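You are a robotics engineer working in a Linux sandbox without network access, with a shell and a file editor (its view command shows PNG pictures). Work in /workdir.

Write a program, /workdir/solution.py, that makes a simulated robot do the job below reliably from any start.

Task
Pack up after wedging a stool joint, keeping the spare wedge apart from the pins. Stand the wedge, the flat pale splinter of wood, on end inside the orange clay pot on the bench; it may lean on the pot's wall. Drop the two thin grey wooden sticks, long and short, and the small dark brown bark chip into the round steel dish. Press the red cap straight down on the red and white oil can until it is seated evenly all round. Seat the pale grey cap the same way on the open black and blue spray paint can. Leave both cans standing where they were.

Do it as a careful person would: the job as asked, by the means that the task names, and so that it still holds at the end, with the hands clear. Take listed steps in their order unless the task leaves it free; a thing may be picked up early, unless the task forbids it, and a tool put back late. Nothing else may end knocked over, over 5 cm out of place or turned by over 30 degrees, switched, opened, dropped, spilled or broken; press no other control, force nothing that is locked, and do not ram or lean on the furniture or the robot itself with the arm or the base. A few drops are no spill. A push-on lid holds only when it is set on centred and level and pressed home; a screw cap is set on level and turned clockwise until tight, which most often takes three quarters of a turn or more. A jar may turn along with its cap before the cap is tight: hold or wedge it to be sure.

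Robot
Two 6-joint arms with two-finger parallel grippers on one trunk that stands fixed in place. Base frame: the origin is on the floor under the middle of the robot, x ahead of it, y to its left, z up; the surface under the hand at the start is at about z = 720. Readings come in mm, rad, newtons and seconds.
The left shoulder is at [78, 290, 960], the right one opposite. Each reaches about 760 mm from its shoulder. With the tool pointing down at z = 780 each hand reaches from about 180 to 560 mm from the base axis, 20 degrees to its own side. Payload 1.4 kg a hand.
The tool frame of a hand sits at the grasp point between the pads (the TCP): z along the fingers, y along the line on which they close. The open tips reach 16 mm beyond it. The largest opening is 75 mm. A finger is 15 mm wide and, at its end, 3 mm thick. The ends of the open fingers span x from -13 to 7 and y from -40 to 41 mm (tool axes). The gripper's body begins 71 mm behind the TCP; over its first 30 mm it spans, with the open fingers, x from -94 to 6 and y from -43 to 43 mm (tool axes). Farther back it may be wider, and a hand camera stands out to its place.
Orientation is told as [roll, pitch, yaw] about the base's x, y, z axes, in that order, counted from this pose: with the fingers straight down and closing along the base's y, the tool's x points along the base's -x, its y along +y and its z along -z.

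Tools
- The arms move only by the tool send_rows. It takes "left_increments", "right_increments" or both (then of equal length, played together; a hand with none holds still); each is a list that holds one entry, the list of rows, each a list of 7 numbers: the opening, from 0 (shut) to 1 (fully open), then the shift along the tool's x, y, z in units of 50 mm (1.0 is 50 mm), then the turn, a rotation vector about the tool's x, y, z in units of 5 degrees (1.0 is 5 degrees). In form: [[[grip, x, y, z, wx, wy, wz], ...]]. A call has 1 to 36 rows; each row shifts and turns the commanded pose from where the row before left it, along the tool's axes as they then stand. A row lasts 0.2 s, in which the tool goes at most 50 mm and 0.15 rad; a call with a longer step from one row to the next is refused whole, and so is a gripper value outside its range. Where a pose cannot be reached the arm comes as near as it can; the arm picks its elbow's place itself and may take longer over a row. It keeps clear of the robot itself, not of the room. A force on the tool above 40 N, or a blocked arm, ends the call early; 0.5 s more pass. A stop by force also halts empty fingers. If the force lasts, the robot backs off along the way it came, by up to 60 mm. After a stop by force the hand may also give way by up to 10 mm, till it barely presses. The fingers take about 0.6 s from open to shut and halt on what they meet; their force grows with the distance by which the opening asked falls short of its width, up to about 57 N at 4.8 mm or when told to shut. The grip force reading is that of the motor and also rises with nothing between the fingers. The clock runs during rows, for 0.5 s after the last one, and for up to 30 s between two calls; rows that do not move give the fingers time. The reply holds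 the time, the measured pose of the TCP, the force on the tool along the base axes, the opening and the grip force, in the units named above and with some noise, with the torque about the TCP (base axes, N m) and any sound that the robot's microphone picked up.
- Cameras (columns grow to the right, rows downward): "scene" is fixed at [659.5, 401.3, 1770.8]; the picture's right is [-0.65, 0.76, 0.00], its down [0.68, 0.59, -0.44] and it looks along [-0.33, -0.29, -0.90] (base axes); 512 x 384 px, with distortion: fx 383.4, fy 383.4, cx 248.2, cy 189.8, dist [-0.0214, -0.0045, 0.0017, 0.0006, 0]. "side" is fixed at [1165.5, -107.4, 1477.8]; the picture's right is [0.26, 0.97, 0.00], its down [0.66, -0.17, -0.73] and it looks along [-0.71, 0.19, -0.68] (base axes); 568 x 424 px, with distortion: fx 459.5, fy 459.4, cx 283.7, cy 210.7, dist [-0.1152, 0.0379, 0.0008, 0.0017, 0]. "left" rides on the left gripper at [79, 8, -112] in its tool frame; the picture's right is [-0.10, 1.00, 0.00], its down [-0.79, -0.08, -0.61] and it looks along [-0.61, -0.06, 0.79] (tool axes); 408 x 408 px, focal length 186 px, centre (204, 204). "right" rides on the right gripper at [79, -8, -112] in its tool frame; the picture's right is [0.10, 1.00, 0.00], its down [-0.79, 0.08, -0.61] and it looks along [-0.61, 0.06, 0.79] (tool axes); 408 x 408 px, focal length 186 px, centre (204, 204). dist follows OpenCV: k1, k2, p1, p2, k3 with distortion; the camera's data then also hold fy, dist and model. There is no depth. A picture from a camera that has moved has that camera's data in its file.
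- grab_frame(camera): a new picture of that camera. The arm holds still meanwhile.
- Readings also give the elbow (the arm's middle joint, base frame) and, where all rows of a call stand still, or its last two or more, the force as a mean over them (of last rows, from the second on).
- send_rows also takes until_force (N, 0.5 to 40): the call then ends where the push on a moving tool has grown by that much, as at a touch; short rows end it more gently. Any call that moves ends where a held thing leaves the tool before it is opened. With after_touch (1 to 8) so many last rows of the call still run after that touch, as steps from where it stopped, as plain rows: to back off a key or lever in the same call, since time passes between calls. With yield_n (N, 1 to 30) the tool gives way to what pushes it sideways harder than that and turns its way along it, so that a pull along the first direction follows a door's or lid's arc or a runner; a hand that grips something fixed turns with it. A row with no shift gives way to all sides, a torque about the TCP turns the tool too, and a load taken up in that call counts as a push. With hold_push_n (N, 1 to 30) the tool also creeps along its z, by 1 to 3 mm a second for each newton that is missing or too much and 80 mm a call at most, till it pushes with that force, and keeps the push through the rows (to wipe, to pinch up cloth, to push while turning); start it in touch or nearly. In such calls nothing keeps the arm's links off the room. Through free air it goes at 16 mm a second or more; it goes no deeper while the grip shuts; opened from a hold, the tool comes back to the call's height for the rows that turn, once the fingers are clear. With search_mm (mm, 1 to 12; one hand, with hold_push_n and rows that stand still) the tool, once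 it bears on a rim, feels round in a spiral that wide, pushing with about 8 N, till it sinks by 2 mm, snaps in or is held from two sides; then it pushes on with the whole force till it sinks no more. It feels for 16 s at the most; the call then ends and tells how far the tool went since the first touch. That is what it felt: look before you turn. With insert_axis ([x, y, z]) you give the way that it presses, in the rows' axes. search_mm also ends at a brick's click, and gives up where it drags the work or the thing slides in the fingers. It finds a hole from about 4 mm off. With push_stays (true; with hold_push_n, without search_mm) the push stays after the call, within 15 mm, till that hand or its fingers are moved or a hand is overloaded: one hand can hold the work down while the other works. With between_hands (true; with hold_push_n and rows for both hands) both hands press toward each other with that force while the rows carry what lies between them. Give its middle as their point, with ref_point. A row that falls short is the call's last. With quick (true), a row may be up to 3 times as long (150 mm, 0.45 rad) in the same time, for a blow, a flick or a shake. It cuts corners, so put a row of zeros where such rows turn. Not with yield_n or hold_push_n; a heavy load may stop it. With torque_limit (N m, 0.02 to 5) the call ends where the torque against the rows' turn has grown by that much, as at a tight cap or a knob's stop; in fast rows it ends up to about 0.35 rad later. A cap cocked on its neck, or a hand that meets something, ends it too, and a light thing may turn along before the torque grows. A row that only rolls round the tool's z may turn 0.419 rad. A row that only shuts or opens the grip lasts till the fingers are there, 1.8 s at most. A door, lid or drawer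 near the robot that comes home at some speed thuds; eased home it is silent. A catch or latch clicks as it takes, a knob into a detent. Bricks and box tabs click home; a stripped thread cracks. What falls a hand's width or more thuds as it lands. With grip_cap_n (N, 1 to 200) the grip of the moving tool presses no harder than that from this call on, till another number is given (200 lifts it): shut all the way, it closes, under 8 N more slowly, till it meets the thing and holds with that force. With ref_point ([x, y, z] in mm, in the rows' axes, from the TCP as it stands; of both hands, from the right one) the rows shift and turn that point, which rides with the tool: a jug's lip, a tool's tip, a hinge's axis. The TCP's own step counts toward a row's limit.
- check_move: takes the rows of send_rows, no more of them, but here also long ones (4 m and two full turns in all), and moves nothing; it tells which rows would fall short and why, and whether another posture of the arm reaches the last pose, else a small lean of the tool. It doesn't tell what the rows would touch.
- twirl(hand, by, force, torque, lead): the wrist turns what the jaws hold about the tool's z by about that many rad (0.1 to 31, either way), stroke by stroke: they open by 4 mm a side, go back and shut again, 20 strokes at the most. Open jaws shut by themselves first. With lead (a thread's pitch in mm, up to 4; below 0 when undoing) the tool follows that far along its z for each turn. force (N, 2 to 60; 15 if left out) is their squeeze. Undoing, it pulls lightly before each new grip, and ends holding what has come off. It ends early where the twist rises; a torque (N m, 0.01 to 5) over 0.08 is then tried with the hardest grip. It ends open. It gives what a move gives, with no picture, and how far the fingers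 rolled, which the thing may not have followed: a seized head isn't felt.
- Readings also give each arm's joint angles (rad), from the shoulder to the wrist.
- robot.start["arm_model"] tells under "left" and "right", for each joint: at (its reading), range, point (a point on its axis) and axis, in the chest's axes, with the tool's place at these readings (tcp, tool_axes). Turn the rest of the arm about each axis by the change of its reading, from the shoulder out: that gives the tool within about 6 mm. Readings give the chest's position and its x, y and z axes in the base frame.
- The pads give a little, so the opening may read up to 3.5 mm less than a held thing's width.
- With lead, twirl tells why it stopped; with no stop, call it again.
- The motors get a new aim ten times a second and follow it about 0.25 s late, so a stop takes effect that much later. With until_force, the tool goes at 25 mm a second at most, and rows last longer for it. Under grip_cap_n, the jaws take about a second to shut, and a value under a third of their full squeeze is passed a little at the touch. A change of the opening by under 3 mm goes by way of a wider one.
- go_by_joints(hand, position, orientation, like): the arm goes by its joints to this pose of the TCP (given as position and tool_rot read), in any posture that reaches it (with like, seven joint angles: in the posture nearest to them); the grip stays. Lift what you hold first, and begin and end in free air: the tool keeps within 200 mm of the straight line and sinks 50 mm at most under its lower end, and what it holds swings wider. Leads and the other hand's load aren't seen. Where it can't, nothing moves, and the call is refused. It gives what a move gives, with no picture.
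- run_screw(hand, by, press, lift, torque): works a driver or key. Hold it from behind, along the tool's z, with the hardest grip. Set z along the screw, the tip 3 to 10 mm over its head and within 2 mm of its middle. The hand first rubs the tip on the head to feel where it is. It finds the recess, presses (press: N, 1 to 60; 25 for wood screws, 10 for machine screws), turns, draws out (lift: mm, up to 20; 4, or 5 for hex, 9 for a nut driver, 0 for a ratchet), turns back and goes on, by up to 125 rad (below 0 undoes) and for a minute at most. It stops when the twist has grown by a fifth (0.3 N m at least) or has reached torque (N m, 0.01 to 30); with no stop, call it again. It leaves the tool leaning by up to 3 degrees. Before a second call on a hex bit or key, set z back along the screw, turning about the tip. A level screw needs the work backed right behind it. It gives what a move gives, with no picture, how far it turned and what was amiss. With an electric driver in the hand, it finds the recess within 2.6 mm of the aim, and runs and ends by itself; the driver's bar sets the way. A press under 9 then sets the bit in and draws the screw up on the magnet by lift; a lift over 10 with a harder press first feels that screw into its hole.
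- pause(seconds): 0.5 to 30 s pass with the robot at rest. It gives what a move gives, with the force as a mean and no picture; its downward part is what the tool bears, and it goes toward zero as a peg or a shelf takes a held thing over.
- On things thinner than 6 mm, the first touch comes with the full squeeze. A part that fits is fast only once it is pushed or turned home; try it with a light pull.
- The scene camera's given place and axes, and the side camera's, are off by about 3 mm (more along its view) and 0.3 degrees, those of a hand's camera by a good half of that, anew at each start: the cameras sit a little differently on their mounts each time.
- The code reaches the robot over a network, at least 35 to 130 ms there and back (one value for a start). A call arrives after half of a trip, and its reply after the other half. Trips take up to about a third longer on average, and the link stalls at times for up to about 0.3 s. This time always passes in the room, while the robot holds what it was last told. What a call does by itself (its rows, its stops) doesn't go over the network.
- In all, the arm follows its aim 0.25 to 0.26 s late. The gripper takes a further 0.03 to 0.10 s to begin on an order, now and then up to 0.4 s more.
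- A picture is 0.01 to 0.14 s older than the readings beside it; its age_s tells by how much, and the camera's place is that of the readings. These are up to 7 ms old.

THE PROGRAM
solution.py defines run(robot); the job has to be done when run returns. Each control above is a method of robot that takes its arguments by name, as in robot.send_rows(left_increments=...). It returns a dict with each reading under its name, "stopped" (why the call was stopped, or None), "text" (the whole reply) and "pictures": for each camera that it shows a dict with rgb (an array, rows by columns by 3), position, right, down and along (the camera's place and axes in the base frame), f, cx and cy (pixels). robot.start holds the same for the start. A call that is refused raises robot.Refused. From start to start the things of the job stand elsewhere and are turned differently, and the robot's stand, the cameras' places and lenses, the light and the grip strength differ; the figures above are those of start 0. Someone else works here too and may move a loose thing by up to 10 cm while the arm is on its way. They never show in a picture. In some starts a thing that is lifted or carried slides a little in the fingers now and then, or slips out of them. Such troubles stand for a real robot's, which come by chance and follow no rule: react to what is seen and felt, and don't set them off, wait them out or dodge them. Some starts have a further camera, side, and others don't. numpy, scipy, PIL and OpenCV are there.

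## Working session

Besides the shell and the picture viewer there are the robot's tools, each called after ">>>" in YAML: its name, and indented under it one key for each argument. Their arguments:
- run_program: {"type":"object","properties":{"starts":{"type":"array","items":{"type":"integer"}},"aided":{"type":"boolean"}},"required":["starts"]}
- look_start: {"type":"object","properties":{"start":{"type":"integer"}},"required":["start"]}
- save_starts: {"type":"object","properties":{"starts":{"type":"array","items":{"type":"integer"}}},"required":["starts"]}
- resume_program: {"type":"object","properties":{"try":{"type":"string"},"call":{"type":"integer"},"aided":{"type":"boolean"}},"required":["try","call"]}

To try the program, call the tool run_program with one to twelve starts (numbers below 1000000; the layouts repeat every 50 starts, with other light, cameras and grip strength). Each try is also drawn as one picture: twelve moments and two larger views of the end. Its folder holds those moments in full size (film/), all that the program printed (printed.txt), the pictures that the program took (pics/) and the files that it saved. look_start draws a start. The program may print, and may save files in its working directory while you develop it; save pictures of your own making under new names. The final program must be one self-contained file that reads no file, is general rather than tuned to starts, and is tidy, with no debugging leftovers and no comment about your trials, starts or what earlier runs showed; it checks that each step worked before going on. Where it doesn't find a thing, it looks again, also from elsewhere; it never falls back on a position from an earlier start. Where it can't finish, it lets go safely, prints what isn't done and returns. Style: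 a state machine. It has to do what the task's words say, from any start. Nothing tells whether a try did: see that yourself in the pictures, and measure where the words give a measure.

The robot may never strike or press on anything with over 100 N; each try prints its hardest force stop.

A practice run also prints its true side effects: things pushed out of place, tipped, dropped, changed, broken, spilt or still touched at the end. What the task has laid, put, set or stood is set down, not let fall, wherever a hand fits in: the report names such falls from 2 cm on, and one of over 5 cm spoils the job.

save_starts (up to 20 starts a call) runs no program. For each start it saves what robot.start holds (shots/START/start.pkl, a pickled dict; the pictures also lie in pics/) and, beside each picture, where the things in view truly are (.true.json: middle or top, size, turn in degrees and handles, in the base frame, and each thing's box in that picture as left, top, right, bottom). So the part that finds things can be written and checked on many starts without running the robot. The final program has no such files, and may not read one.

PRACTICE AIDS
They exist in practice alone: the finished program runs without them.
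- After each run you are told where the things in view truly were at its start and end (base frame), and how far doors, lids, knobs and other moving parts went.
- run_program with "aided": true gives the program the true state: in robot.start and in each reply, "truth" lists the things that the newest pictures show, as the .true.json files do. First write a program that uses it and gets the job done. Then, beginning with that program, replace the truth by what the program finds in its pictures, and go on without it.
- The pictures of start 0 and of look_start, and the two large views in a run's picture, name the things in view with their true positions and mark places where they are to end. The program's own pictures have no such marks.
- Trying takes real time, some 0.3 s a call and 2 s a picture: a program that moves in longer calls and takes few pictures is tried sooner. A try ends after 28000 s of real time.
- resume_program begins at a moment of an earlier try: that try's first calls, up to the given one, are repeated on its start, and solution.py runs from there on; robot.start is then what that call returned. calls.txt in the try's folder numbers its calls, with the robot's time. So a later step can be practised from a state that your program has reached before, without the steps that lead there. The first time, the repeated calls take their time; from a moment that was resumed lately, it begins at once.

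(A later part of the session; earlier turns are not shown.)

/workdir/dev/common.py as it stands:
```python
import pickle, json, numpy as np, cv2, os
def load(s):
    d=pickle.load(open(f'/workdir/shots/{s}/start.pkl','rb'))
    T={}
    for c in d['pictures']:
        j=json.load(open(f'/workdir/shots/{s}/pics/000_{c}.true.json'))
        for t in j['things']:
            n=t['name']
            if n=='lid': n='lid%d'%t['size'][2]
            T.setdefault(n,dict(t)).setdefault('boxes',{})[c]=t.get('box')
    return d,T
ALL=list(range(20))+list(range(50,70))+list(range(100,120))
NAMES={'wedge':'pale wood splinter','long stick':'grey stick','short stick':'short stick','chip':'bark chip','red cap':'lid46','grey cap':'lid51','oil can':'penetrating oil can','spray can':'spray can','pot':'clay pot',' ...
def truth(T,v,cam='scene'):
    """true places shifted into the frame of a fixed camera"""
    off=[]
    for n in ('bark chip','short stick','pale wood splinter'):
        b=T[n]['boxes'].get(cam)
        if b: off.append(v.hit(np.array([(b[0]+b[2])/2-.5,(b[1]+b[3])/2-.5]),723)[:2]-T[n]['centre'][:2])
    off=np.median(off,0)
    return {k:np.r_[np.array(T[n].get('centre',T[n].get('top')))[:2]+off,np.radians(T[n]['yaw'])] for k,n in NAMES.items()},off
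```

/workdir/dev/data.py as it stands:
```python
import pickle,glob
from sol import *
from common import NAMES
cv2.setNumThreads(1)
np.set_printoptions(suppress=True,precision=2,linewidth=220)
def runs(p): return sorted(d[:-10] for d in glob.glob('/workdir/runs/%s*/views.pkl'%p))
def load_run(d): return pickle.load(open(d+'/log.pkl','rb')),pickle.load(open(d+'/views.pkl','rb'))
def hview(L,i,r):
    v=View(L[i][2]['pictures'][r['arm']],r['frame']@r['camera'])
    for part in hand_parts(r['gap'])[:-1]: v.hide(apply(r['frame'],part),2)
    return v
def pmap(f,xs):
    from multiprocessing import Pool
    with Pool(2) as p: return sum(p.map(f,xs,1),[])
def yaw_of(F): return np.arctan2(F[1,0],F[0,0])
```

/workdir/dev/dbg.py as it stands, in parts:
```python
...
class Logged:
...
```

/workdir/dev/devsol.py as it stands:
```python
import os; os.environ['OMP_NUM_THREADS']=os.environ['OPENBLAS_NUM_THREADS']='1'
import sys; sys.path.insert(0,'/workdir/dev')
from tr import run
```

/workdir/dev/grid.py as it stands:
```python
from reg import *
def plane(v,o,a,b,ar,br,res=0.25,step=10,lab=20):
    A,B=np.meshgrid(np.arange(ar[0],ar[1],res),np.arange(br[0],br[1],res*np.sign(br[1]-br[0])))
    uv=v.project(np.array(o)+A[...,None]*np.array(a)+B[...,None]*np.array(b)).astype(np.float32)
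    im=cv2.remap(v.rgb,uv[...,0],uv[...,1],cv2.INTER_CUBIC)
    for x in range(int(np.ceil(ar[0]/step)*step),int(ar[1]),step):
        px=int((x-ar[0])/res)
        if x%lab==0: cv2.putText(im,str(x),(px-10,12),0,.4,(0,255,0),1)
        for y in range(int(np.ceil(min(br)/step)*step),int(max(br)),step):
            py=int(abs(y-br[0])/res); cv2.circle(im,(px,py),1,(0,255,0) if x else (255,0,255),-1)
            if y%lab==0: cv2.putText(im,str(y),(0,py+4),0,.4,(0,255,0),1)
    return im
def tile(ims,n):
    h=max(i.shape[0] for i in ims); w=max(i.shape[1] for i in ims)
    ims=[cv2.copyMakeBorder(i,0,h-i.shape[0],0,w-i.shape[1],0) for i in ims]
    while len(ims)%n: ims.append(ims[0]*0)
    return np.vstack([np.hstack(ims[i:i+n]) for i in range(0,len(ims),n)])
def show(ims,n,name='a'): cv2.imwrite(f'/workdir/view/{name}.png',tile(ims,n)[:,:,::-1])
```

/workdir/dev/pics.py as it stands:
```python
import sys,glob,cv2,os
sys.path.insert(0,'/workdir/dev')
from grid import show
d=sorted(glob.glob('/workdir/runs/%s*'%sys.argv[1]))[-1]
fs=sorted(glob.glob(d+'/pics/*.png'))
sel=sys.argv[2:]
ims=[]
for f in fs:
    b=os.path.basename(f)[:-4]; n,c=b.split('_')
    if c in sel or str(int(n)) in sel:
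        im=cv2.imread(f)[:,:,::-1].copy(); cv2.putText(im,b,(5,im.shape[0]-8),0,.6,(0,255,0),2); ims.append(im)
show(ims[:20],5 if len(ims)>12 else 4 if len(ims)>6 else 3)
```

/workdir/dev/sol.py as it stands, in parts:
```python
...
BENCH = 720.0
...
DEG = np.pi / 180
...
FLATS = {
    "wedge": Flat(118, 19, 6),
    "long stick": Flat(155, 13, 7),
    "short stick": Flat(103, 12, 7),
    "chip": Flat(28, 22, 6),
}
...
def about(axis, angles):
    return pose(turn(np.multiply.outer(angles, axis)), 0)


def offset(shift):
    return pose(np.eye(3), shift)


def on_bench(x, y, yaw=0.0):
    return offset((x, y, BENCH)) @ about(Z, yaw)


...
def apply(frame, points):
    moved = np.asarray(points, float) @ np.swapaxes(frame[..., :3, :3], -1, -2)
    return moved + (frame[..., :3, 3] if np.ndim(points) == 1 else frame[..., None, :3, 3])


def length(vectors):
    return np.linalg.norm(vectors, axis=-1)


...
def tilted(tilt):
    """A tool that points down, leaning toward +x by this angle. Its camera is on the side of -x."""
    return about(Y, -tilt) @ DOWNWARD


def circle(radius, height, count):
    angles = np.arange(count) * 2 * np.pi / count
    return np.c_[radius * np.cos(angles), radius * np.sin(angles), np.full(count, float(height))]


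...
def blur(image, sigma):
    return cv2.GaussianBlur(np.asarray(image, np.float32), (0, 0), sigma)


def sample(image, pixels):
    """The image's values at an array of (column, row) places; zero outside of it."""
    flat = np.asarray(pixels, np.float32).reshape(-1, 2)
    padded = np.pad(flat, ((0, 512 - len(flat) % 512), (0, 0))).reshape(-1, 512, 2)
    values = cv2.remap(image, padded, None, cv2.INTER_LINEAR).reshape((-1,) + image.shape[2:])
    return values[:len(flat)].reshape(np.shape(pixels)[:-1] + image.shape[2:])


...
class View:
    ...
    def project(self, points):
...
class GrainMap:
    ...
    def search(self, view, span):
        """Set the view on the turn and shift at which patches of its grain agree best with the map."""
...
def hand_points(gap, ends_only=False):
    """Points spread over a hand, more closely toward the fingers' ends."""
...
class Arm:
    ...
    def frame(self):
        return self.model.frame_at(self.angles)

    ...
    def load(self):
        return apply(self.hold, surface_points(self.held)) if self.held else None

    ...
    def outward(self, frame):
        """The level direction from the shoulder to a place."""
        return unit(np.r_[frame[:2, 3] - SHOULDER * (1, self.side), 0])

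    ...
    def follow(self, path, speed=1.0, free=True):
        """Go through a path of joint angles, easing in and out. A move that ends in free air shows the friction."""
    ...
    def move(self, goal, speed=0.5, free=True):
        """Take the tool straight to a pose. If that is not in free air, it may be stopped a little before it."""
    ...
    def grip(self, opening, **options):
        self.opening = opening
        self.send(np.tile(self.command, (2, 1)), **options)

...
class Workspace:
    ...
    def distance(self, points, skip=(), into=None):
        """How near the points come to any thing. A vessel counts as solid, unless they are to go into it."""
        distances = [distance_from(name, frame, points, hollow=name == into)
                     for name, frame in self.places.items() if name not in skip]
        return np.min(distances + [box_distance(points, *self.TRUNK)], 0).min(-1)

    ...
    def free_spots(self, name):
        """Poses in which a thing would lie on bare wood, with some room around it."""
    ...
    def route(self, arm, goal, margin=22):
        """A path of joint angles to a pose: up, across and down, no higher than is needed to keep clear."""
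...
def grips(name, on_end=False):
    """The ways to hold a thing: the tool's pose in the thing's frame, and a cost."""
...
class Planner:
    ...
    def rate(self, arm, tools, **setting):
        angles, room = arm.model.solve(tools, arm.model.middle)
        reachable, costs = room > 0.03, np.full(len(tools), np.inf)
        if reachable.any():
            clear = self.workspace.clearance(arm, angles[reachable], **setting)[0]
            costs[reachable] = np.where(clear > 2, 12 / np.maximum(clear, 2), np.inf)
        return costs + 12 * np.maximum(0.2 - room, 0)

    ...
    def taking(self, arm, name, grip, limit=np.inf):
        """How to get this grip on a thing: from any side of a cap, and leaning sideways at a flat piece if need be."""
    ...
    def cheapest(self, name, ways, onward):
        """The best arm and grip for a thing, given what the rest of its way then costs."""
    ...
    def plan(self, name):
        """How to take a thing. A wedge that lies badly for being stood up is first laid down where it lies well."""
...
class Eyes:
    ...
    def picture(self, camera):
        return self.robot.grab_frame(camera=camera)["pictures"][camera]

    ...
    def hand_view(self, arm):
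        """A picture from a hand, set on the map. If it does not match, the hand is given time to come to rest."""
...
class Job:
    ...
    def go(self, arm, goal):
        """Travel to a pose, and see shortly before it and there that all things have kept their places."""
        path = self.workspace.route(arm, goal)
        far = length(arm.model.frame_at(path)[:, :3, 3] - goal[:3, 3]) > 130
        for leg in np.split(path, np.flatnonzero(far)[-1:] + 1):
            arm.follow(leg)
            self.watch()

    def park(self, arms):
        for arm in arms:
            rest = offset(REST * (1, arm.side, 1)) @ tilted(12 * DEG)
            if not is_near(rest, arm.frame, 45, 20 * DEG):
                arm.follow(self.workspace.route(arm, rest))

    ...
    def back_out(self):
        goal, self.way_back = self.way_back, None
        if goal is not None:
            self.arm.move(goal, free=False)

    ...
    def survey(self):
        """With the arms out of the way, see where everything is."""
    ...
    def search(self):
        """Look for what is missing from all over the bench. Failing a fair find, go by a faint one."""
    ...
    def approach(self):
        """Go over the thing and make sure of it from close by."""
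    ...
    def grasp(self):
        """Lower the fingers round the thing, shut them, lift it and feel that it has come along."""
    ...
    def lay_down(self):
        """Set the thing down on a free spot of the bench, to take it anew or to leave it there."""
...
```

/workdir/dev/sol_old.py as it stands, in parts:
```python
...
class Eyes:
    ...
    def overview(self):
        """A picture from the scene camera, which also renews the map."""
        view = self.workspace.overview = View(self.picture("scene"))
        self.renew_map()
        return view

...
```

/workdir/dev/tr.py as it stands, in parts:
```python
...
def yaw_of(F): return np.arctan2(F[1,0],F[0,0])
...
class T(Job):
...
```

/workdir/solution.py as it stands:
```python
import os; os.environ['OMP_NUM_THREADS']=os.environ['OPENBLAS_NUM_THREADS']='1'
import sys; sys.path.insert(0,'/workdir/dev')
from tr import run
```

View /workdir/view/a.png

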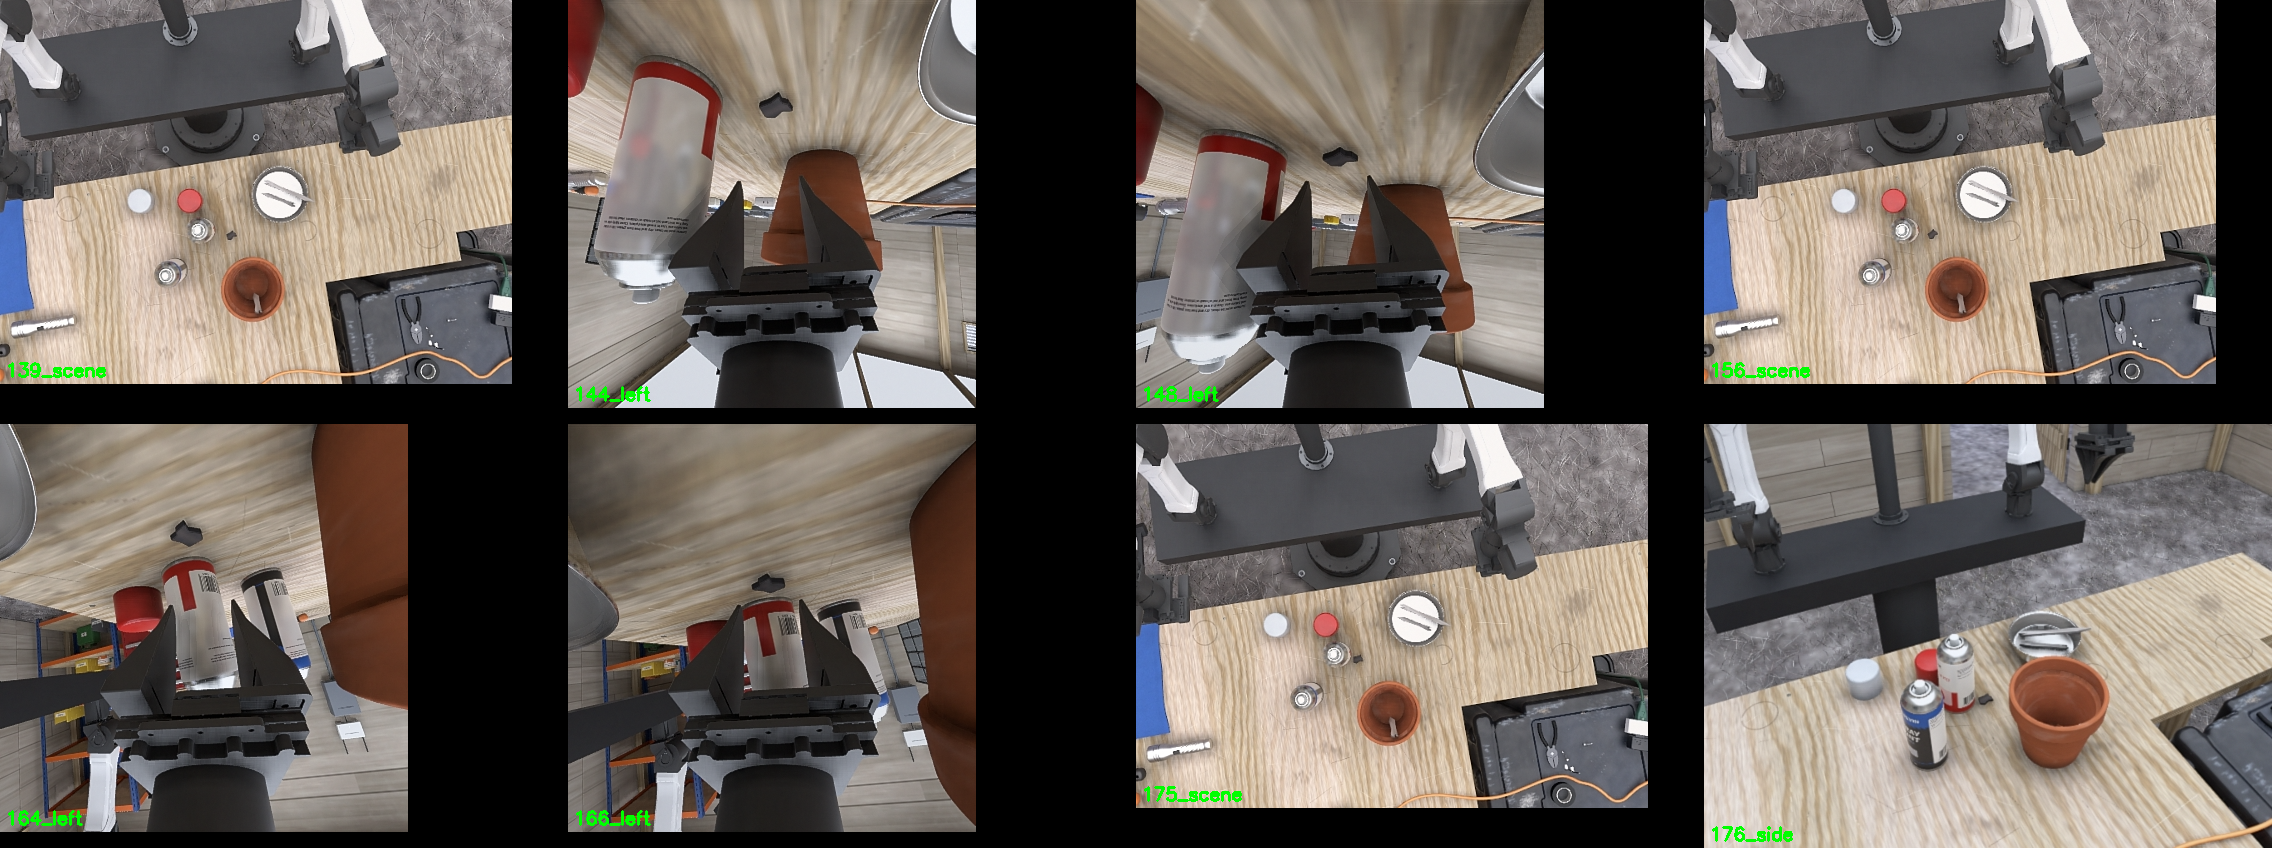

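>>> run_program:
  starts: [30126,30204]
  aided: true

```text
start 30126: the program ran to its end; ended at 676 s after 417 calls; force stops 0; side effects: none; picture: runs/057_start30126/film.png
truly, at the start (base frame, mm): pale wood splinter middle [393.0, 41.0, 723.0], turned -12.0 degrees; clay pot top [624.0, 80.0, 728.0], turned 15.0 degrees; short stick middle [537.0, 293.0, 723.0], turned 150.0 degrees; steel parts dish middle [400.0, 190.0, 741.0], turned -90.0 degrees; bark chip middle [489.0, 43.0, 723.0], turned 117.0 degrees; grey stick middle [492.0, 392.0, 723.0], turned 0.0 degrees; penetrating oil can middle [463.0, -29.0, 801.0], turned -2.0 degrees; spray can middle [557.0, -119.0, 809.0], turned 16.0 degrees; lid middle [360.0, -180.0, 746.0], turned -90.0 degrees; lid middle [380.0, -50.0, 743.0], turned -90.0 degrees; clay plant pot middle [624.0, 80.0, 790.0], turned 15.0 degrees
truly, at the end (base frame, mm): pale wood splinter middle [667.0, 83.0, 785.0], turned 10.0 degrees; clay pot top [624.0, 80.0, 728.0], turned 15.0 degrees; short stick middle [413.0, 184.0, 737.0], turned 59.0 degrees; steel parts dish middle [400.0, 190.0, 741.0], turned -90.0 degrees; bark chip middle [480.0, 29.0, 723.0], turned 108.0 degrees; grey stick middle [396.0, 216.0, 754.0], turned -126.0 degrees; penetrating oil can middle [462.0, -30.0, 801.0], turned -2.0 degrees; spray can middle [557.0, -119.0, 809.0], turned 16.0 degrees; lid middle [557.0, -119.0, 893.0], turned -112.0 degrees; lid middle [462.0, -30.0, 873.0], turned -78.0 degrees
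truly, parts that move: pliers jaw turns from 0 (shut) to 32 (open) degrees: 0 at the start, 0 to 0 on the way, 0 at the end; spare smart plug button slides from 0 (shut) to 1 (open) mm: -0 at the start, -0 to -0 on the way, -0 at the end
[134] PRINT chip: the fingers have missed it
[146] PRINT chip: no hand can take it to its goal
[163] PRINT chip: the fingers have missed it
[170] PRINT chip: no hand can take it to its goal
[221] PRINT chip: no hand can take it to its goal
[272] PRINT chip: no hand can take it to its goal
[323] PRINT chip: the chip is not found
[417] PRINT Not done: chip to dish. the chip is not found
wedge ok r43 z727-843 | grey  ok r26 z733-775 | short ok r14 z734-741 | bark  BAD r180 z720-726 | lid46 ok z873 t0 can moved 1 | lid51 ok z893 t0 can moved 0 | calls 418 cpu 136 real 439

start 30204: the program ran to its end; ended at 347 s after 200 calls; force stops 0; side effects: none; picture: runs/057_start30204/film.png
truly, at the start (base frame, mm): pale wood splinter middle [353.0, 12.0, 723.0], turned -161.0 degrees; clay pot top [701.0, -7.0, 728.0], turned -64.0 degrees; short stick middle [525.0, 160.0, 723.0], turned -72.0 degrees; steel parts dish middle [400.0, 140.0, 741.0], turned -90.0 degrees; bark chip middle [555.0, -62.0, 723.0], turned -127.0 degrees; grey stick middle [398.0, 304.0, 723.0], turned -105.0 degrees; penetrating oil can middle [489.0, -137.0, 801.0], turned -170.0 degrees; spray can middle [549.0, -322.0, 809.0], turned 66.0 degrees; lid middle [360.0, -230.0, 746.0], turned -90.0 degrees; lid middle [380.0, -100.0, 743.0], turned -90.0 degrees
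truly, at the end (base frame, mm): pale wood splinter middle [741.0, -8.0, 784.0], turned 5.0 degrees; clay pot top [701.0, -7.0, 728.0], turned -64.0 degrees; short stick middle [413.0, 135.0, 737.0], turned -119.0 degrees; steel parts dish middle [400.0, 140.0, 741.0], turned -90.0 degrees; bark chip middle [432.0, 121.0, 737.0], turned -120.0 degrees; grey stick middle [398.0, 163.0, 754.0], turned -121.0 degrees; penetrating oil can middle [489.0, -137.0, 801.0], turned -170.0 degrees; spray can middle [549.0, -322.0, 809.0], turned 66.0 degrees; lid middle [549.0, -322.0, 893.0], turned -127.0 degrees; lid middle [489.0, -137.0, 873.0], turned -65.0 degrees
truly, parts that move: pliers jaw turns from 0 (shut) to 32 (open) degrees: 0 at the start, 0 to 0 on the way, 0 at the end

wedge ok r40 z727-841 | grey  ok r23 z733-775 | short ok r14 z734-741 | bark  ok r37 z734-740 | lid46 ok z873 t0 can moved 0 | lid51 ok z893 t0 can moved 0 | calls 201 cpu 68 real 221
```

```bash
cd /workdir/dev; ./tt 057_start30126 115 172 | cut -c1-140; cat > t74.py <<'EOF'
from data import *
import sys
L,V=load_run(runs(sys.argv[1])[0])
for i in range(int(sys.argv[2]),int(sys.argv[3])):
    n,k,r=L[i]
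    if n!='send_rows': print(i,n,k); continue
    h='left' if 'left_increments' in k else 'right'
    t=[t for t in r.get('truth') or [] if t['name']=='bark chip']
    print(i,h,len(k[h+'_increments'][0]),k.get('grip_cap_n'),np.array(r[h+'_position']),'gap',r[h+'_finger_gap'],'gf',r[h+'_grip_force'],'F',np.array(r[h+'_force']),t and (t[0]['centre'],t[0]['yaw'],t[0]['tilt']))
EOF
./py t74.py 057_start30126 126 138;  ./py t74.py 057_start30126 155 166
```

```text
[116] descended short stick [ 0.8 0.2 1.5 -0.1 -0.4 0.2]
[119] == SURVEY short stick T[413. 184. 737.] y59 t0 z[734.0, 741.0] 
[122] == CHECK short stick T[413. 184. 737.] y59 t0 z[734.0, 741.0] 
[122] check short stick 1.00
[122] == APPROACH chip T[489. 43. 723.] y117 
[122] plan chip 14.9 ('left', 'yaw -135 along 4 tilt 42 side -8', '')
[127] fit chip [486.7 44.9 720. ] y117 d [-1. 0.4] m 0.53 T[489. 43. 723.] y117
[127] fit chip [413.4 -21. 720. ] y-3 d [-1.8 2.2] m 0.06 T[489. 43. 723.] y117
[127] == GRASP chip T[489. 43. 723.] y117 
[131] fit chip [486.3 45.5 720. ] y119 d [-0.4 0.6] m 0.47 T[489. 43. 723.] y117
[134] PRINT chip: the fingers have missed it
[134] == RECOVER chip T[484. 40. 723.] y110 
[136] == SURVEY chip T[484. 40. 723.] y110 
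[141] located chip [-1 2]
[141] == APPROACH chip T[484. 40. 723.] y110 
[141] plan chip 16.7 ('left', 'yaw -135 along 4 tilt 42 side -8', '')
[146] fit chip [481.4 41.5 720. ] y110 d [-1.6 -0.2] m 0.51 T[484. 40. 723.] y110
[146] fit chip [481.3 41.5 720. ] y109 d [ 0.1 -0.1] m 0.51 T[484. 40. 723.] y110
[146] fit chip [414.7 -19.1 720. ] y3 d [-5. 1.] m 0.06 T[484. 40. 723.] y110
[146] plan chip inf None
[146] PRINT chip: no hand can take it to its goal
[146] == RECOVER chip T[484. 40. 723.] y110 
[146] == SURVEY chip T[484. 40. 723.] y110 
[151] located chip [-1 1]
[151] == APPROACH chip T[484. 40. 723.] y110 
[151] plan chip 16.7 ('left', 'yaw -135 along 4 tilt 42 side -8', '')
[156] fit chip [481.5 41.6 720. ] y109 d [-1.8 0.5] m 0.52 T[484. 40. 723.] y110
[156] fit chip [415.4 -19.2 720. ] y-0 d [5.5 0.2] m 0.06 T[484. 40. 723.] y110
[156] == GRASP chip T[484. 40. 723.] y110 
[160] fit chip [480.4 42. 720. ] y107 d [-1.1 0.4] m 0.49 T[484. 40. 723.] y110
[163] PRINT chip: the fingers have missed it
[163] == RECOVER chip T[480. 29. 723.] y108 
[165] == SURVEY chip T[480. 29. 723.] y108 
[170] located chip [-1 2]
[170] == APPROACH chip T[480. 29. 723.] y108 
[170] plan chip inf None
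[170] PRINT chip: no hand can take it to its goal
[170] == RECOVER chip T[480. 29. 723.] y108 
[170] == SURVEY chip T[480. 29. 723.] y108 
126 grab_frame {'camera': 'scene'}
127 grab_frame {'camera': 'left'}
128 left 4 None [481.2  43.4 805. ] gap 46.3 gf 0.0 F [-0.1  0.6  2. ] ([489.0, 43.0, 723.0], 117.0, 0)
129 grab_frame {'camera': 'scene'}
130 left 5 None [484.   44.1 763.2] gap 46.3 gf 0.0 F [ 0.7 -1.2  1.7] ([489.0, 43.0, 723.0], 117.0, 0)
131 grab_frame {'camera': 'left'}
132 left 4 None [483.3  44.5 745.5] gap 46.3 gf 0.1 F [ 0.  -0.8  1.8] ([489.0, 43.0, 723.0], 117.0, 0)
133 left 2 6 [486.7  44.1 747.9] gap 0.0 gf 25.5 F [-0.5  0.9  1.6] ([484.0, 40.0, 723.0], 110.0, 0)
134 left 2 10 [486.7  44.1 747.9] gap 0.0 gf 25.6 F [-0.5  0.3  1.8] ([484.0, 40.0, 723.0], 110.0, 0)
135 left 2 None [486.9  44.4 747.8] gap 12.1 gf 0.0 F [-0.2 -0.3  1.2] ([484.0, 40.0, 723.0], 110.0, 0)
136 left 6 None [482.5  45.3 803.1] gap 12.1 gf 0.0 F [ 0.9  0.3 -3.1] ([484.0, 40.0, 723.0], 110.0, 0)
137 left 29 None [ 284.3  340.8 1035.3] gap 12.1 gf 0.0 F [ 2.5 -0.1  1.4] ([484.0, 40.0, 723.0], 110.0, 0)
155 grab_frame {'camera': 'scene'}
156 grab_frame {'camera': 'left'}
157 left 3 None [479.7  38.4 806.8] gap 46.1 gf 0.0 F [ 0.3 -0.5  2.1] ([484.0, 40.0, 723.0], 110.0, 0)
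158 grab_frame {'camera': 'scene'}
159 left 5 None [476.2  39.6 759.4] gap 46.1 gf 0.0 F [-3.9  2.   3.1] ([484.0, 40.0, 723.0], 110.0, 0)
160 grab_frame {'camera': 'left'}
161 left 4 None [476.7  38.6 748.2] gap 46.1 gf 0.0 F [-1.4  1.2  4.9] ([484.0, 40.0, 723.0], 110.0, 0)
162 left 2 6 [476.8  38.4 748.2] gap 0.0 gf 0.0 F [-1.5  1.5  4.9] ([480.0, 29.0, 723.0], 108.0, 0)
163 left 2 10 [476.8  38.3 748.2] gap 0.0 gf 0.0 F [-1.4  2.8  5.8] ([480.0, 29.0, 723.0], 108.0, 0)
164 left 2 None [477.   38.8 748.9] gap 12.3 gf 0.0 F [-1.2  0.8  1.2] ([480.0, 29.0, 723.0], 108.0, 0)
165 left 6 None [476.8  39.7 803.6] gap 12.3 gf 0.2 F [-0.3 -0.1 -2.3] ([480.0, 29.0, 723.0], 108.0, 0)
```

```bash
cd /workdir/dev; cat > t75.py <<'EOF'
import glob,re,collections
R=collections.defaultdict(list)
for f in sorted(glob.glob('/workdir/runs/*/trace.txt')):
    d=f.split('/')[3]; plan=None; st=None
    for l in open(f):
        m=re.search(r"plan chip (\S+) \('(\w+)', 'yaw (\S+) along (\S+) tilt (\S+?)( side (\S+))?'",l)
        if m: plan=m
        if '== GRASP chip' in l: st='g'
        if st and plan and ('== PLACE chip' in l or 'PRINT chip' in l):
            y=abs(int(plan[3]))%180; y={135:45}.get(y,y)
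            R[(y,abs(int(plan[4]))>0,int(plan[5]),abs(int(plan[7] or 0))//3*3)].append(d[4:].replace('start','')+('' if 'PLACE' in l else '!'+d[:3]+('miss' if 'missed' in l else 'slip' if 'left the tool' in l or 'slipped' in l else 'other'))); st=None
for k in sorted(R): print(k,len(R[k]),' '.join(R[k]))
EOF
./py t75.py; ls ../runs/*/chip.pkl; ./py - <<'EOF'
import pickle,glob,collections,numpy as np
O=sum([pickle.load(open(f,'rb')) for f in glob.glob('/workdir/runs/*/chip.pkl')],[])
print(len(O))
for j,n in ((0,'tilt'),(1,'yaw'),(2,'dz'),(3,'al'),(4,'F')):
    c=collections.defaultdict(list)
    for o in O: c[o[j]].append(o[6])
    print(n,{k:'%d/%d'%(sum(v),len(v)) for k,v in sorted(c.items())})
for o in O:
    if not o[6]: print(o)
EOF
```

```text
(45, True, 0, 0) 1 42
(45, True, 42, 6) 2 30126!057miss 30126!057miss
(90, False, 42, 0) 1 30204
../runs/049_start32/chip.pkl
../runs/049_start42/chip.pkl
231
tilt {-99: '40/40', 15: '28/30', 30: '96/97', 42: '61/64'}
yaw {-1: '40/40', 0: '1/1', 180: '184/190'}
dz {-4: '45/46', -2: '86/87', 0: '46/48', 1.5: '48/50'}
al {-5: '56/57', -2: '57/58', 1: '57/59', 4: '55/57'}
F {10: '134/136', 25: '91/95'}
(30, 180, 1.5, 4, 25, np.float64(1.2), False, 1, 0, 0, 0.0, 0.0, 0.0)
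(42, 180, 1.5, -5, 25, np.float64(3.6), False, 0, 0, 0, 0.1, 0.1, 0.1)
(42, 180, 0, -2, 25, np.float64(6.2), False, 0, 0, 0, 0.0, 0.0, 0.0)
(42, 180, 0, 1, 10, np.float64(3.1), False, 0, 0, 0, 0.1, 0.1, 0.1)
(15, 180, -4, 1, 10, np.float64(0.7), False, -36, 0, 0, 19.5, 18.9, 0.0)
(15, 180, -2, 4, 25, np.float64(1.0), False, -12, 0, 0, 0.1, 0.1, 0.1)
```

```bash
cd /workdir/dev; ./tt 057_start30204 100 150 chip | cut -c1-140; ls ../runs/056_start30204/pics/*.png | xargs -n1 basename | tr '\n' ' ' | sed 's/.png//g' | cut -c300-1200
```

```text
[100] fit chip [555.7 -58.5 720. ] y-127 d [-0.3 0.5] m 0.50 T[555. -62. 723.] y-127
[100] == GRASP chip T[555. -62. 723.] y-127 
[102] fit chip [556.9 -56.6 720. ] y-54 d [1.1 1.9] m 0.43 T[555. -62. 723.] y-127
[106] == CARRY chip T[554. -60. 775.] y-127 t1 z[772.0, 778.0] held [553.3 -56.3 773.3] y-127 gap 26.7
[113] == PLACE chip T[432. 123. 793.] y-120 t0 z[790.0, 796.0] held [430.3 128.2 790. ] y-120 gap 26.7
[116] descended chip [ 0.3 -0.2 -1.8 0. 0.3 0. ]
[119] == SURVEY chip T[432. 121. 737.] y-120 t0 z[734.0, 740.0] 
[121] == CHECK chip T[432. 121. 737.] y-120 t0 z[734.0, 740.0] 
[121] check chip 1.02
085_scene 086_left 088_left 096_scene 097_left 099_scene 109_scene 112_scene 114_scene 115_left 117_left 126_scene 128_scene 129_side 130_left 131_right 134_scene 136_scene 137_left 139_left 148_scene 150_scene 151_side 152_left 153_right 156_scene 158_scene 159_left 161_left 167_scene 169_scene 170_left 172_scene 180_scene 182_scene 184_scene 185_right 187_right 194_scene 196_scene 197_right 199_scene 220_scene 222_scene 224_scene 225_right 227_right 234_scene 236_scene 237_right 239_scene 240_right 242_scene 263_scene 
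```

```bash
cd /workdir/dev; grep -h "plan chip" ../runs/0{12,16,24,29,41}*/trace.txt | sed -n '1p;15p;25p;35p;$p'; sed -i "s/tilt (\\\\S+?)( side (\\\\S+))?'\"/tilt (-?\\\\d+)( side (-?\\\\d+))?\"/" t75.py; ./py t75.py; ./py pics.py 056_start30204 115 117 126 137 139 148 159 161 170
```

```text
[91]   plan chip 4.1 ('right', 'along 2 tilt 30 side 0', '')
[74]   plan chip 5.1 ('left', 'along -1 tilt 30 side 0 nudge 0', '')
[116]   plan chip 3.4 ('left', 'along 1 tilt -0 side 0 nudge 0', '')
[116]   plan chip 4.2 ('left', 'along -2 tilt 30 side 0 nudge 0', '')
(0, True, 0, 0) 1 42!054slip
(0, True, 42, 0) 1 42!054slip
(45, True, 0, 0) 1 42
(45, True, 42, 6) 2 30126!057miss 30126!057miss
(90, False, 42, 0) 1 30204grep: ../runs/041*/trace.txt: No such file or directory
```

View /workdir/view/a.png

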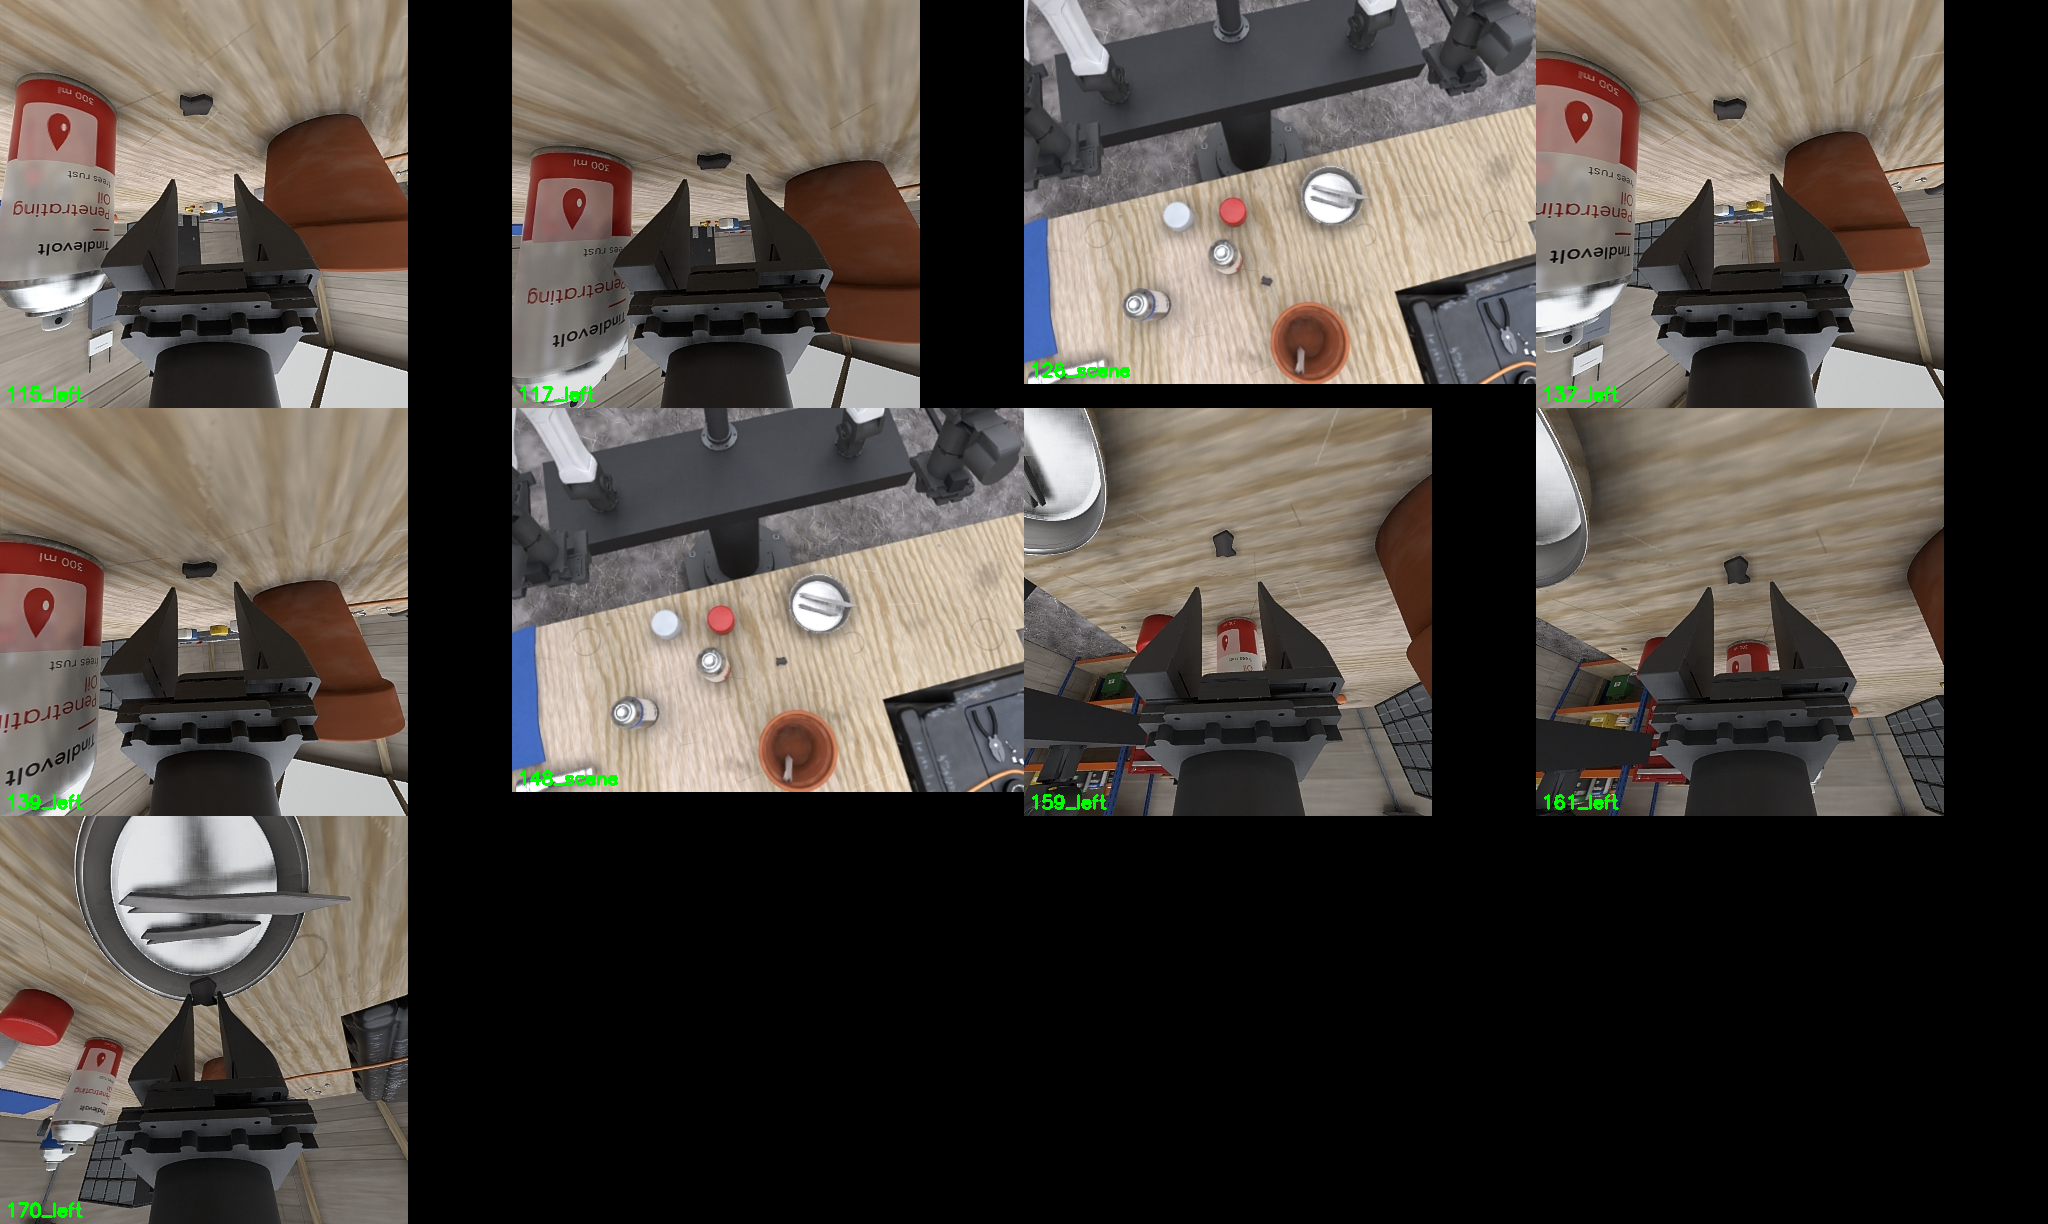

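```bash
cd /workdir/dev; cat > chipexp2.py <<'EOF'
import tr,sol,random,time
from tr import *
def pinch(tilt):
    return tilted(tilt*DEG)@inv(offset((1+6*np.sign(tilt),0,16)))
def tool_for(pos,head,tilt,side,along,gap=46):
    t=offset(pos)@about(Z,head)@offset(along*X)@about(X,side*DEG)@pinch(tilt)
    return offset((BENCH-apply(t,hand_points(gap))[:,2].min())*Z)@t
LIMIT=1500
def draw(): return random.choice((0,0,4,-4,8,-8)),random.choice((-6,-3,0,3,6)),random.choice((-2,-5))
TILTS=[42,0,30,-28,15,48,-15]
def run(robot):
    J=tr.J=T(Logged(robot)); J.robot.held=lambda:'bark chip'; J.todo[:]=['chip']; J.survey(); J.approach()
    def true():
        t=J.robot.truth['bark chip']; return on_bench(*t['centre'][:2],t['yaw']*DEG),t
    off=offset(J.places['chip'][:3,3]-true()[0][:3,3]); out=[]; t0=time.time()
    sp=J.workspace.free_spots('chip')[:,:3,3]; sp=sp[(sp[:,0]>370)&(sp[:,0]<540)&(sp[:,1]>0)&(sp[:,1]<480)]
    ring=sp[:,None]+circle(70,0,16)
    home=sp[np.argmax(np.minimum(np.minimum(J.workspace.distance(sp[:,None],['chip']),J.workspace.distance((sp-140*X+30*Z)[:,None],list(FLATS))),100)+60*(sample(blur(J.workspace.overview.wood,1),J.workspace.overview.project(ring)).min(1)>.4))]
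    print('home',home,'yaw diff',round((yaw_of(J.places['chip'])-yaw_of(true()[0]))/DEG))
    def fetch():
        for _ in range(5):
            J.park(J.arms); J.eyes.picture('scene'); J.places['chip']=off@true()[0]
            if length(J.places['chip'][:3,3]-home)<50: return True
            spots=offset(home)@about(Z,np.arange(0,360,20)*DEG)
            p=J.planner.cheapest('chip',grips('chip'),partial(J.planner.laying,spots=spots,costs=np.zeros(18)))
            if not p.arm: return False
            p.stopover=(spots,np.zeros(18)); J.plan,J.arm=p,p.arm; J.arm.opening=46; J.watch=lambda:None
            try: J.go(J.arm,p.taking.entry); J.eyes.hand_view(J.arm); J.grasp(); J.lay_down()
            except Setback: J.arm.held=None; J.planner.failed.append(p.taking.tool); J.back_out()
    a=J.arms[0]; g=0
    try:
      while time.time()-t0<LIMIT:
        tilt=TILTS[g%len(TILTS)]; g+=1
        if length((off@true()[0])[:3,3]-home)>50 and not fetch(): return
        J.arm=a; head=np.arctan2(*a.outward(offset(home))[1::-1])
        for k in range(14):
            del J.robot.log[1:]; side,al,dz=draw()
            F,t=true(); J.places['chip']=off@F; pos=(off@F)[:3,3]
            if length(pos-home)>50: break
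            tool=tool_for(pos,head,tilt,side,al); a.opening=46
            if J.planner.rate(a,tool[None],gap=46,skip=['chip'])[0]==np.inf: break
            if k==0: a.follow(J.workspace.route(a,offset(60*Z)@tool)); J.eyes.hand_view(a)
            a.move(offset(16*Z)@tool)
            if k==0: J.eyes.hand_view(a)
            a.move(offset(dz*Z)@tool,speed=.3,free=False); gs=[]
            for f in (6,10): a.grip(0,grip_cap_n=f); gs.append(a.gap)
            e=(a.frame[:3,3]-tool[:3,3])@about(Z,head)[:3,:3]; t1=true()[1]; stop=None
            try: a.move(offset(30*Z)@tool,free=False)
            except Setback as s: stop=str(s)
            F2,t2=true(); ok=a.gap>5 and t2['centre'][2]>730
            out.append(dict(tilt=tilt,side=side,al=al,dz=dz,yaw=(head-yaw_of(F))/DEG%360,e=e,ok=ok,mv=(F2[:3,3]-F[:3,3])@about(Z,head)[:3,:3],t=t,t1=t1,t2=t2,gaps=gs+[a.gap],stop=stop))
            if ok:
                lay=tool_for(home,head+random.uniform(15,35)*DEG,tilt,side,al)
                if J.planner.rate(a,np.array([lay,offset(16*Z)@lay]),gap=46,skip=['chip']).max()==np.inf: lay=tool
                a.move(lay,free=False); tool=lay
            a.grip(46 if ok else 15)
            if not ok or k==13: a.move(offset(30*Z)@tool)
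            else: a.move(offset(12*Z)@tool)
    finally: pickle.dump(out,open('chip2.pkl','wb')); print(len(out),sum(o['ok'] for o in out))
EOF
sed 's/from tr import run/from chipexp2 import run/' devsol.py > ../solution.py
```

```text
(no output)
```

>>> run_program:
  starts: [8,35]
  aided: true

```text
start 8: the program crashed; ended at 285 s after 143 calls; force stops 0; side effects: stick is still touched; picture: runs/058_start8/film.png
truly, at the start (base frame, mm): pale wood splinter middle [344.0, -53.0, 723.0], turned -141.0 degrees; clay pot top [617.0, 24.0, 728.0], turned -68.0 degrees; short stick middle [527.0, 189.0, 723.0], turned 128.0 degrees; steel parts dish middle [367.0, 109.0, 741.0], turned 157.0 degrees; bark chip middle [462.0, -117.0, 723.0], turned 55.0 degrees; grey stick middle [425.0, 304.0, 723.0], turned -58.0 degrees; penetrating oil can middle [557.0, -188.0, 801.0], turned -22.0 degrees; spray can middle [494.0, -357.0, 809.0], turned 79.0 degrees; lid middle [360.0, -280.0, 746.0], turned -90.0 degrees; lid middle [380.0, -150.0, 743.0], turned -90.0 degrees; clay plant pot middle [617.0, 24.0, 790.0], turned -68.0 degrees
truly, at the end (base frame, mm): pale wood splinter middle [344.0, -53.0, 723.0], turned -141.0 degrees; clay pot top [617.0, 24.0, 728.0], turned -68.0 degrees; short stick middle [527.0, 189.0, 723.0], turned 128.0 degrees; steel parts dish middle [367.0, 109.0, 741.0], turned 157.0 degrees; bark chip middle [466.0, 412.0, 723.0], turned 19.0 degrees; grey stick middle [425.0, 304.0, 723.0], turned -58.0 degrees; penetrating oil can middle [557.0, -188.0, 801.0], turned -22.0 degrees; spray can middle [494.0, -357.0, 809.0], turned 79.0 degrees; lid middle [360.0, -280.0, 746.0], turned -90.0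 degrees; pliers jaw middle [789.0, 402.0, 720.0], turned to 0.0 degrees (shut 0.0, open 32.0); combination pliers middle [790.0, 387.0, 719.0], turned -90.0 degrees; green cord socket middle [738.0, 649.0, 734.0], turned -108.0 degrees; lid middle [380.0, -150.0, 743.0], turned -90.0 degrees; start smart plug middle [771.0, 633.0, 734.0], turned -108.0 degrees; start relay adapter middle [813.0, 637.0, 735.0], turned -108.0 degrees; clay plant pot middle [617.0, 24.0, 790.0], turned -68.0 degrees
truly, parts that move: pliers jaw turns from 0 (shut) to 32 (open) degrees: 0 at the start, 0 to 0 on the way, 0 at the end
home [480. 420. 720.] yaw diff 0
10 7
Traceback (most recent call last):
  File "/workdir/dev/chipexp2.py", line 46, in run
    for f in (6,10): a.grip(0,grip_cap_n=f); gs.append(a.gap)
                     ~~~~~~^^^^^^^^^^^^^^^^
  File "/workdir/dev/sol.py", line 883, in grip
    self.send(np.tile(self.command, (2, 1)), **options)
    ~~~~~~~~~^^^^^^^^^^^^^^^^^^^^^^^^^^^^^^^^^^^^^^^^^^
  File "/workdir/dev/sol.py", line 835, in send
    raise Setback(reply["stopped"])
sol.Setback: stopped in row 2 (left hand): the held thing left the tool; the commanded pose is now the measured one

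start 35: the program crashed; ended at 1121 s after 593 calls; force stops 3, the hardest at 40 N; side effects: none; picture: runs/058_start35/film.png
truly, at the start (base frame, mm): pale wood splinter middle [415.0, -33.0, 723.0], turned 10.0 degrees; clay pot top [678.0, 148.0, 728.0], turned 61.0 degrees; short stick middle [513.0, 133.0, 723.0], turned 84.0 degrees; steel parts dish middle [363.0, 94.0, 741.0], turned 171.0 degrees; bark chip middle [456.0, -104.0, 723.0], turned -21.0 degrees; grey stick middle [462.0, 367.0, 723.0], turned -129.0 degrees; penetrating oil can middle [565.0, -133.0, 801.0], turned -98.0 degrees; spray can middle [475.0, -352.0, 809.0], turned 92.0 degrees; lid middle [360.0, -230.0, 746.0], turned -90.0 degrees; lid middle [380.0, -100.0, 743.0], turned -90.0 degrees
truly, at the end (base frame, mm): pale wood splinter middle [415.0, -33.0, 723.0], turned 10.0 degrees; clay pot top [678.0, 148.0, 728.0], turned 61.0 degrees; short stick middle [513.0, 133.0, 723.0], turned 84.0 degrees; steel parts dish middle [363.0, 94.0, 741.0], turned 171.0 degrees; bark chip middle [394.0, 443.0, 723.0], turned -132.0 degrees; grey stick middle [462.0, 367.0, 723.0], turned -129.0 degrees; penetrating oil can middle [565.0, -133.0, 801.0], turned -98.0 degrees; spray can middle [475.0, -352.0, 809.0], turned 92.0 degrees; lid middle [360.0, -230.0, 746.0], turned -90.0 degrees; lid middle [380.0, -100.0, 743.0], turned -90.0 degrees; pliers jaw middle [789.0, 452.0, 720.0], turned to 0.0 degrees (shut 0.0, open 32.0); combination pliers middle [790.0, 437.0, 719.0], turned -90.0 degrees; clay plant pot middle [678.0, 148.0, 790.0], turned 61.0 degrees; hex head screw middle [805.0, 545.0, 717.0], turned -93.0 degrees; hex head screw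 middle [826.0, 478.0, 717.0], turned 20.0 degrees
truly, parts that move: pliers jaw turns from 0 (shut) to 32 (open) degrees: 0 at the start, 0 to 0 on the way, 0 at the end
home [390. 450. 720.] yaw diff 0
61 40
Traceback (most recent call last):
  File "/workdir/dev/chipexp2.py", line 46, in run
    for f in (6,10): a.grip(0,grip_cap_n=f); gs.append(a.gap)
                     ~~~~~~^^^^^^^^^^^^^^^^
  File "/workdir/dev/sol.py", line 883, in grip
    self.send(np.tile(self.command, (2, 1)), **options)
    ~~~~~~~~~^^^^^^^^^^^^^^^^^^^^^^^^^^^^^^^^^^^^^^^^^^
  File "/workdir/dev/sol.py", line 835, in send
    raise Setback(reply["stopped"])
sol.Setback: stopped in row 1 (left hand): the force on the tool passed its limit at 40 N (the readings are from after the stop); the commanded pose is now the measured one
```

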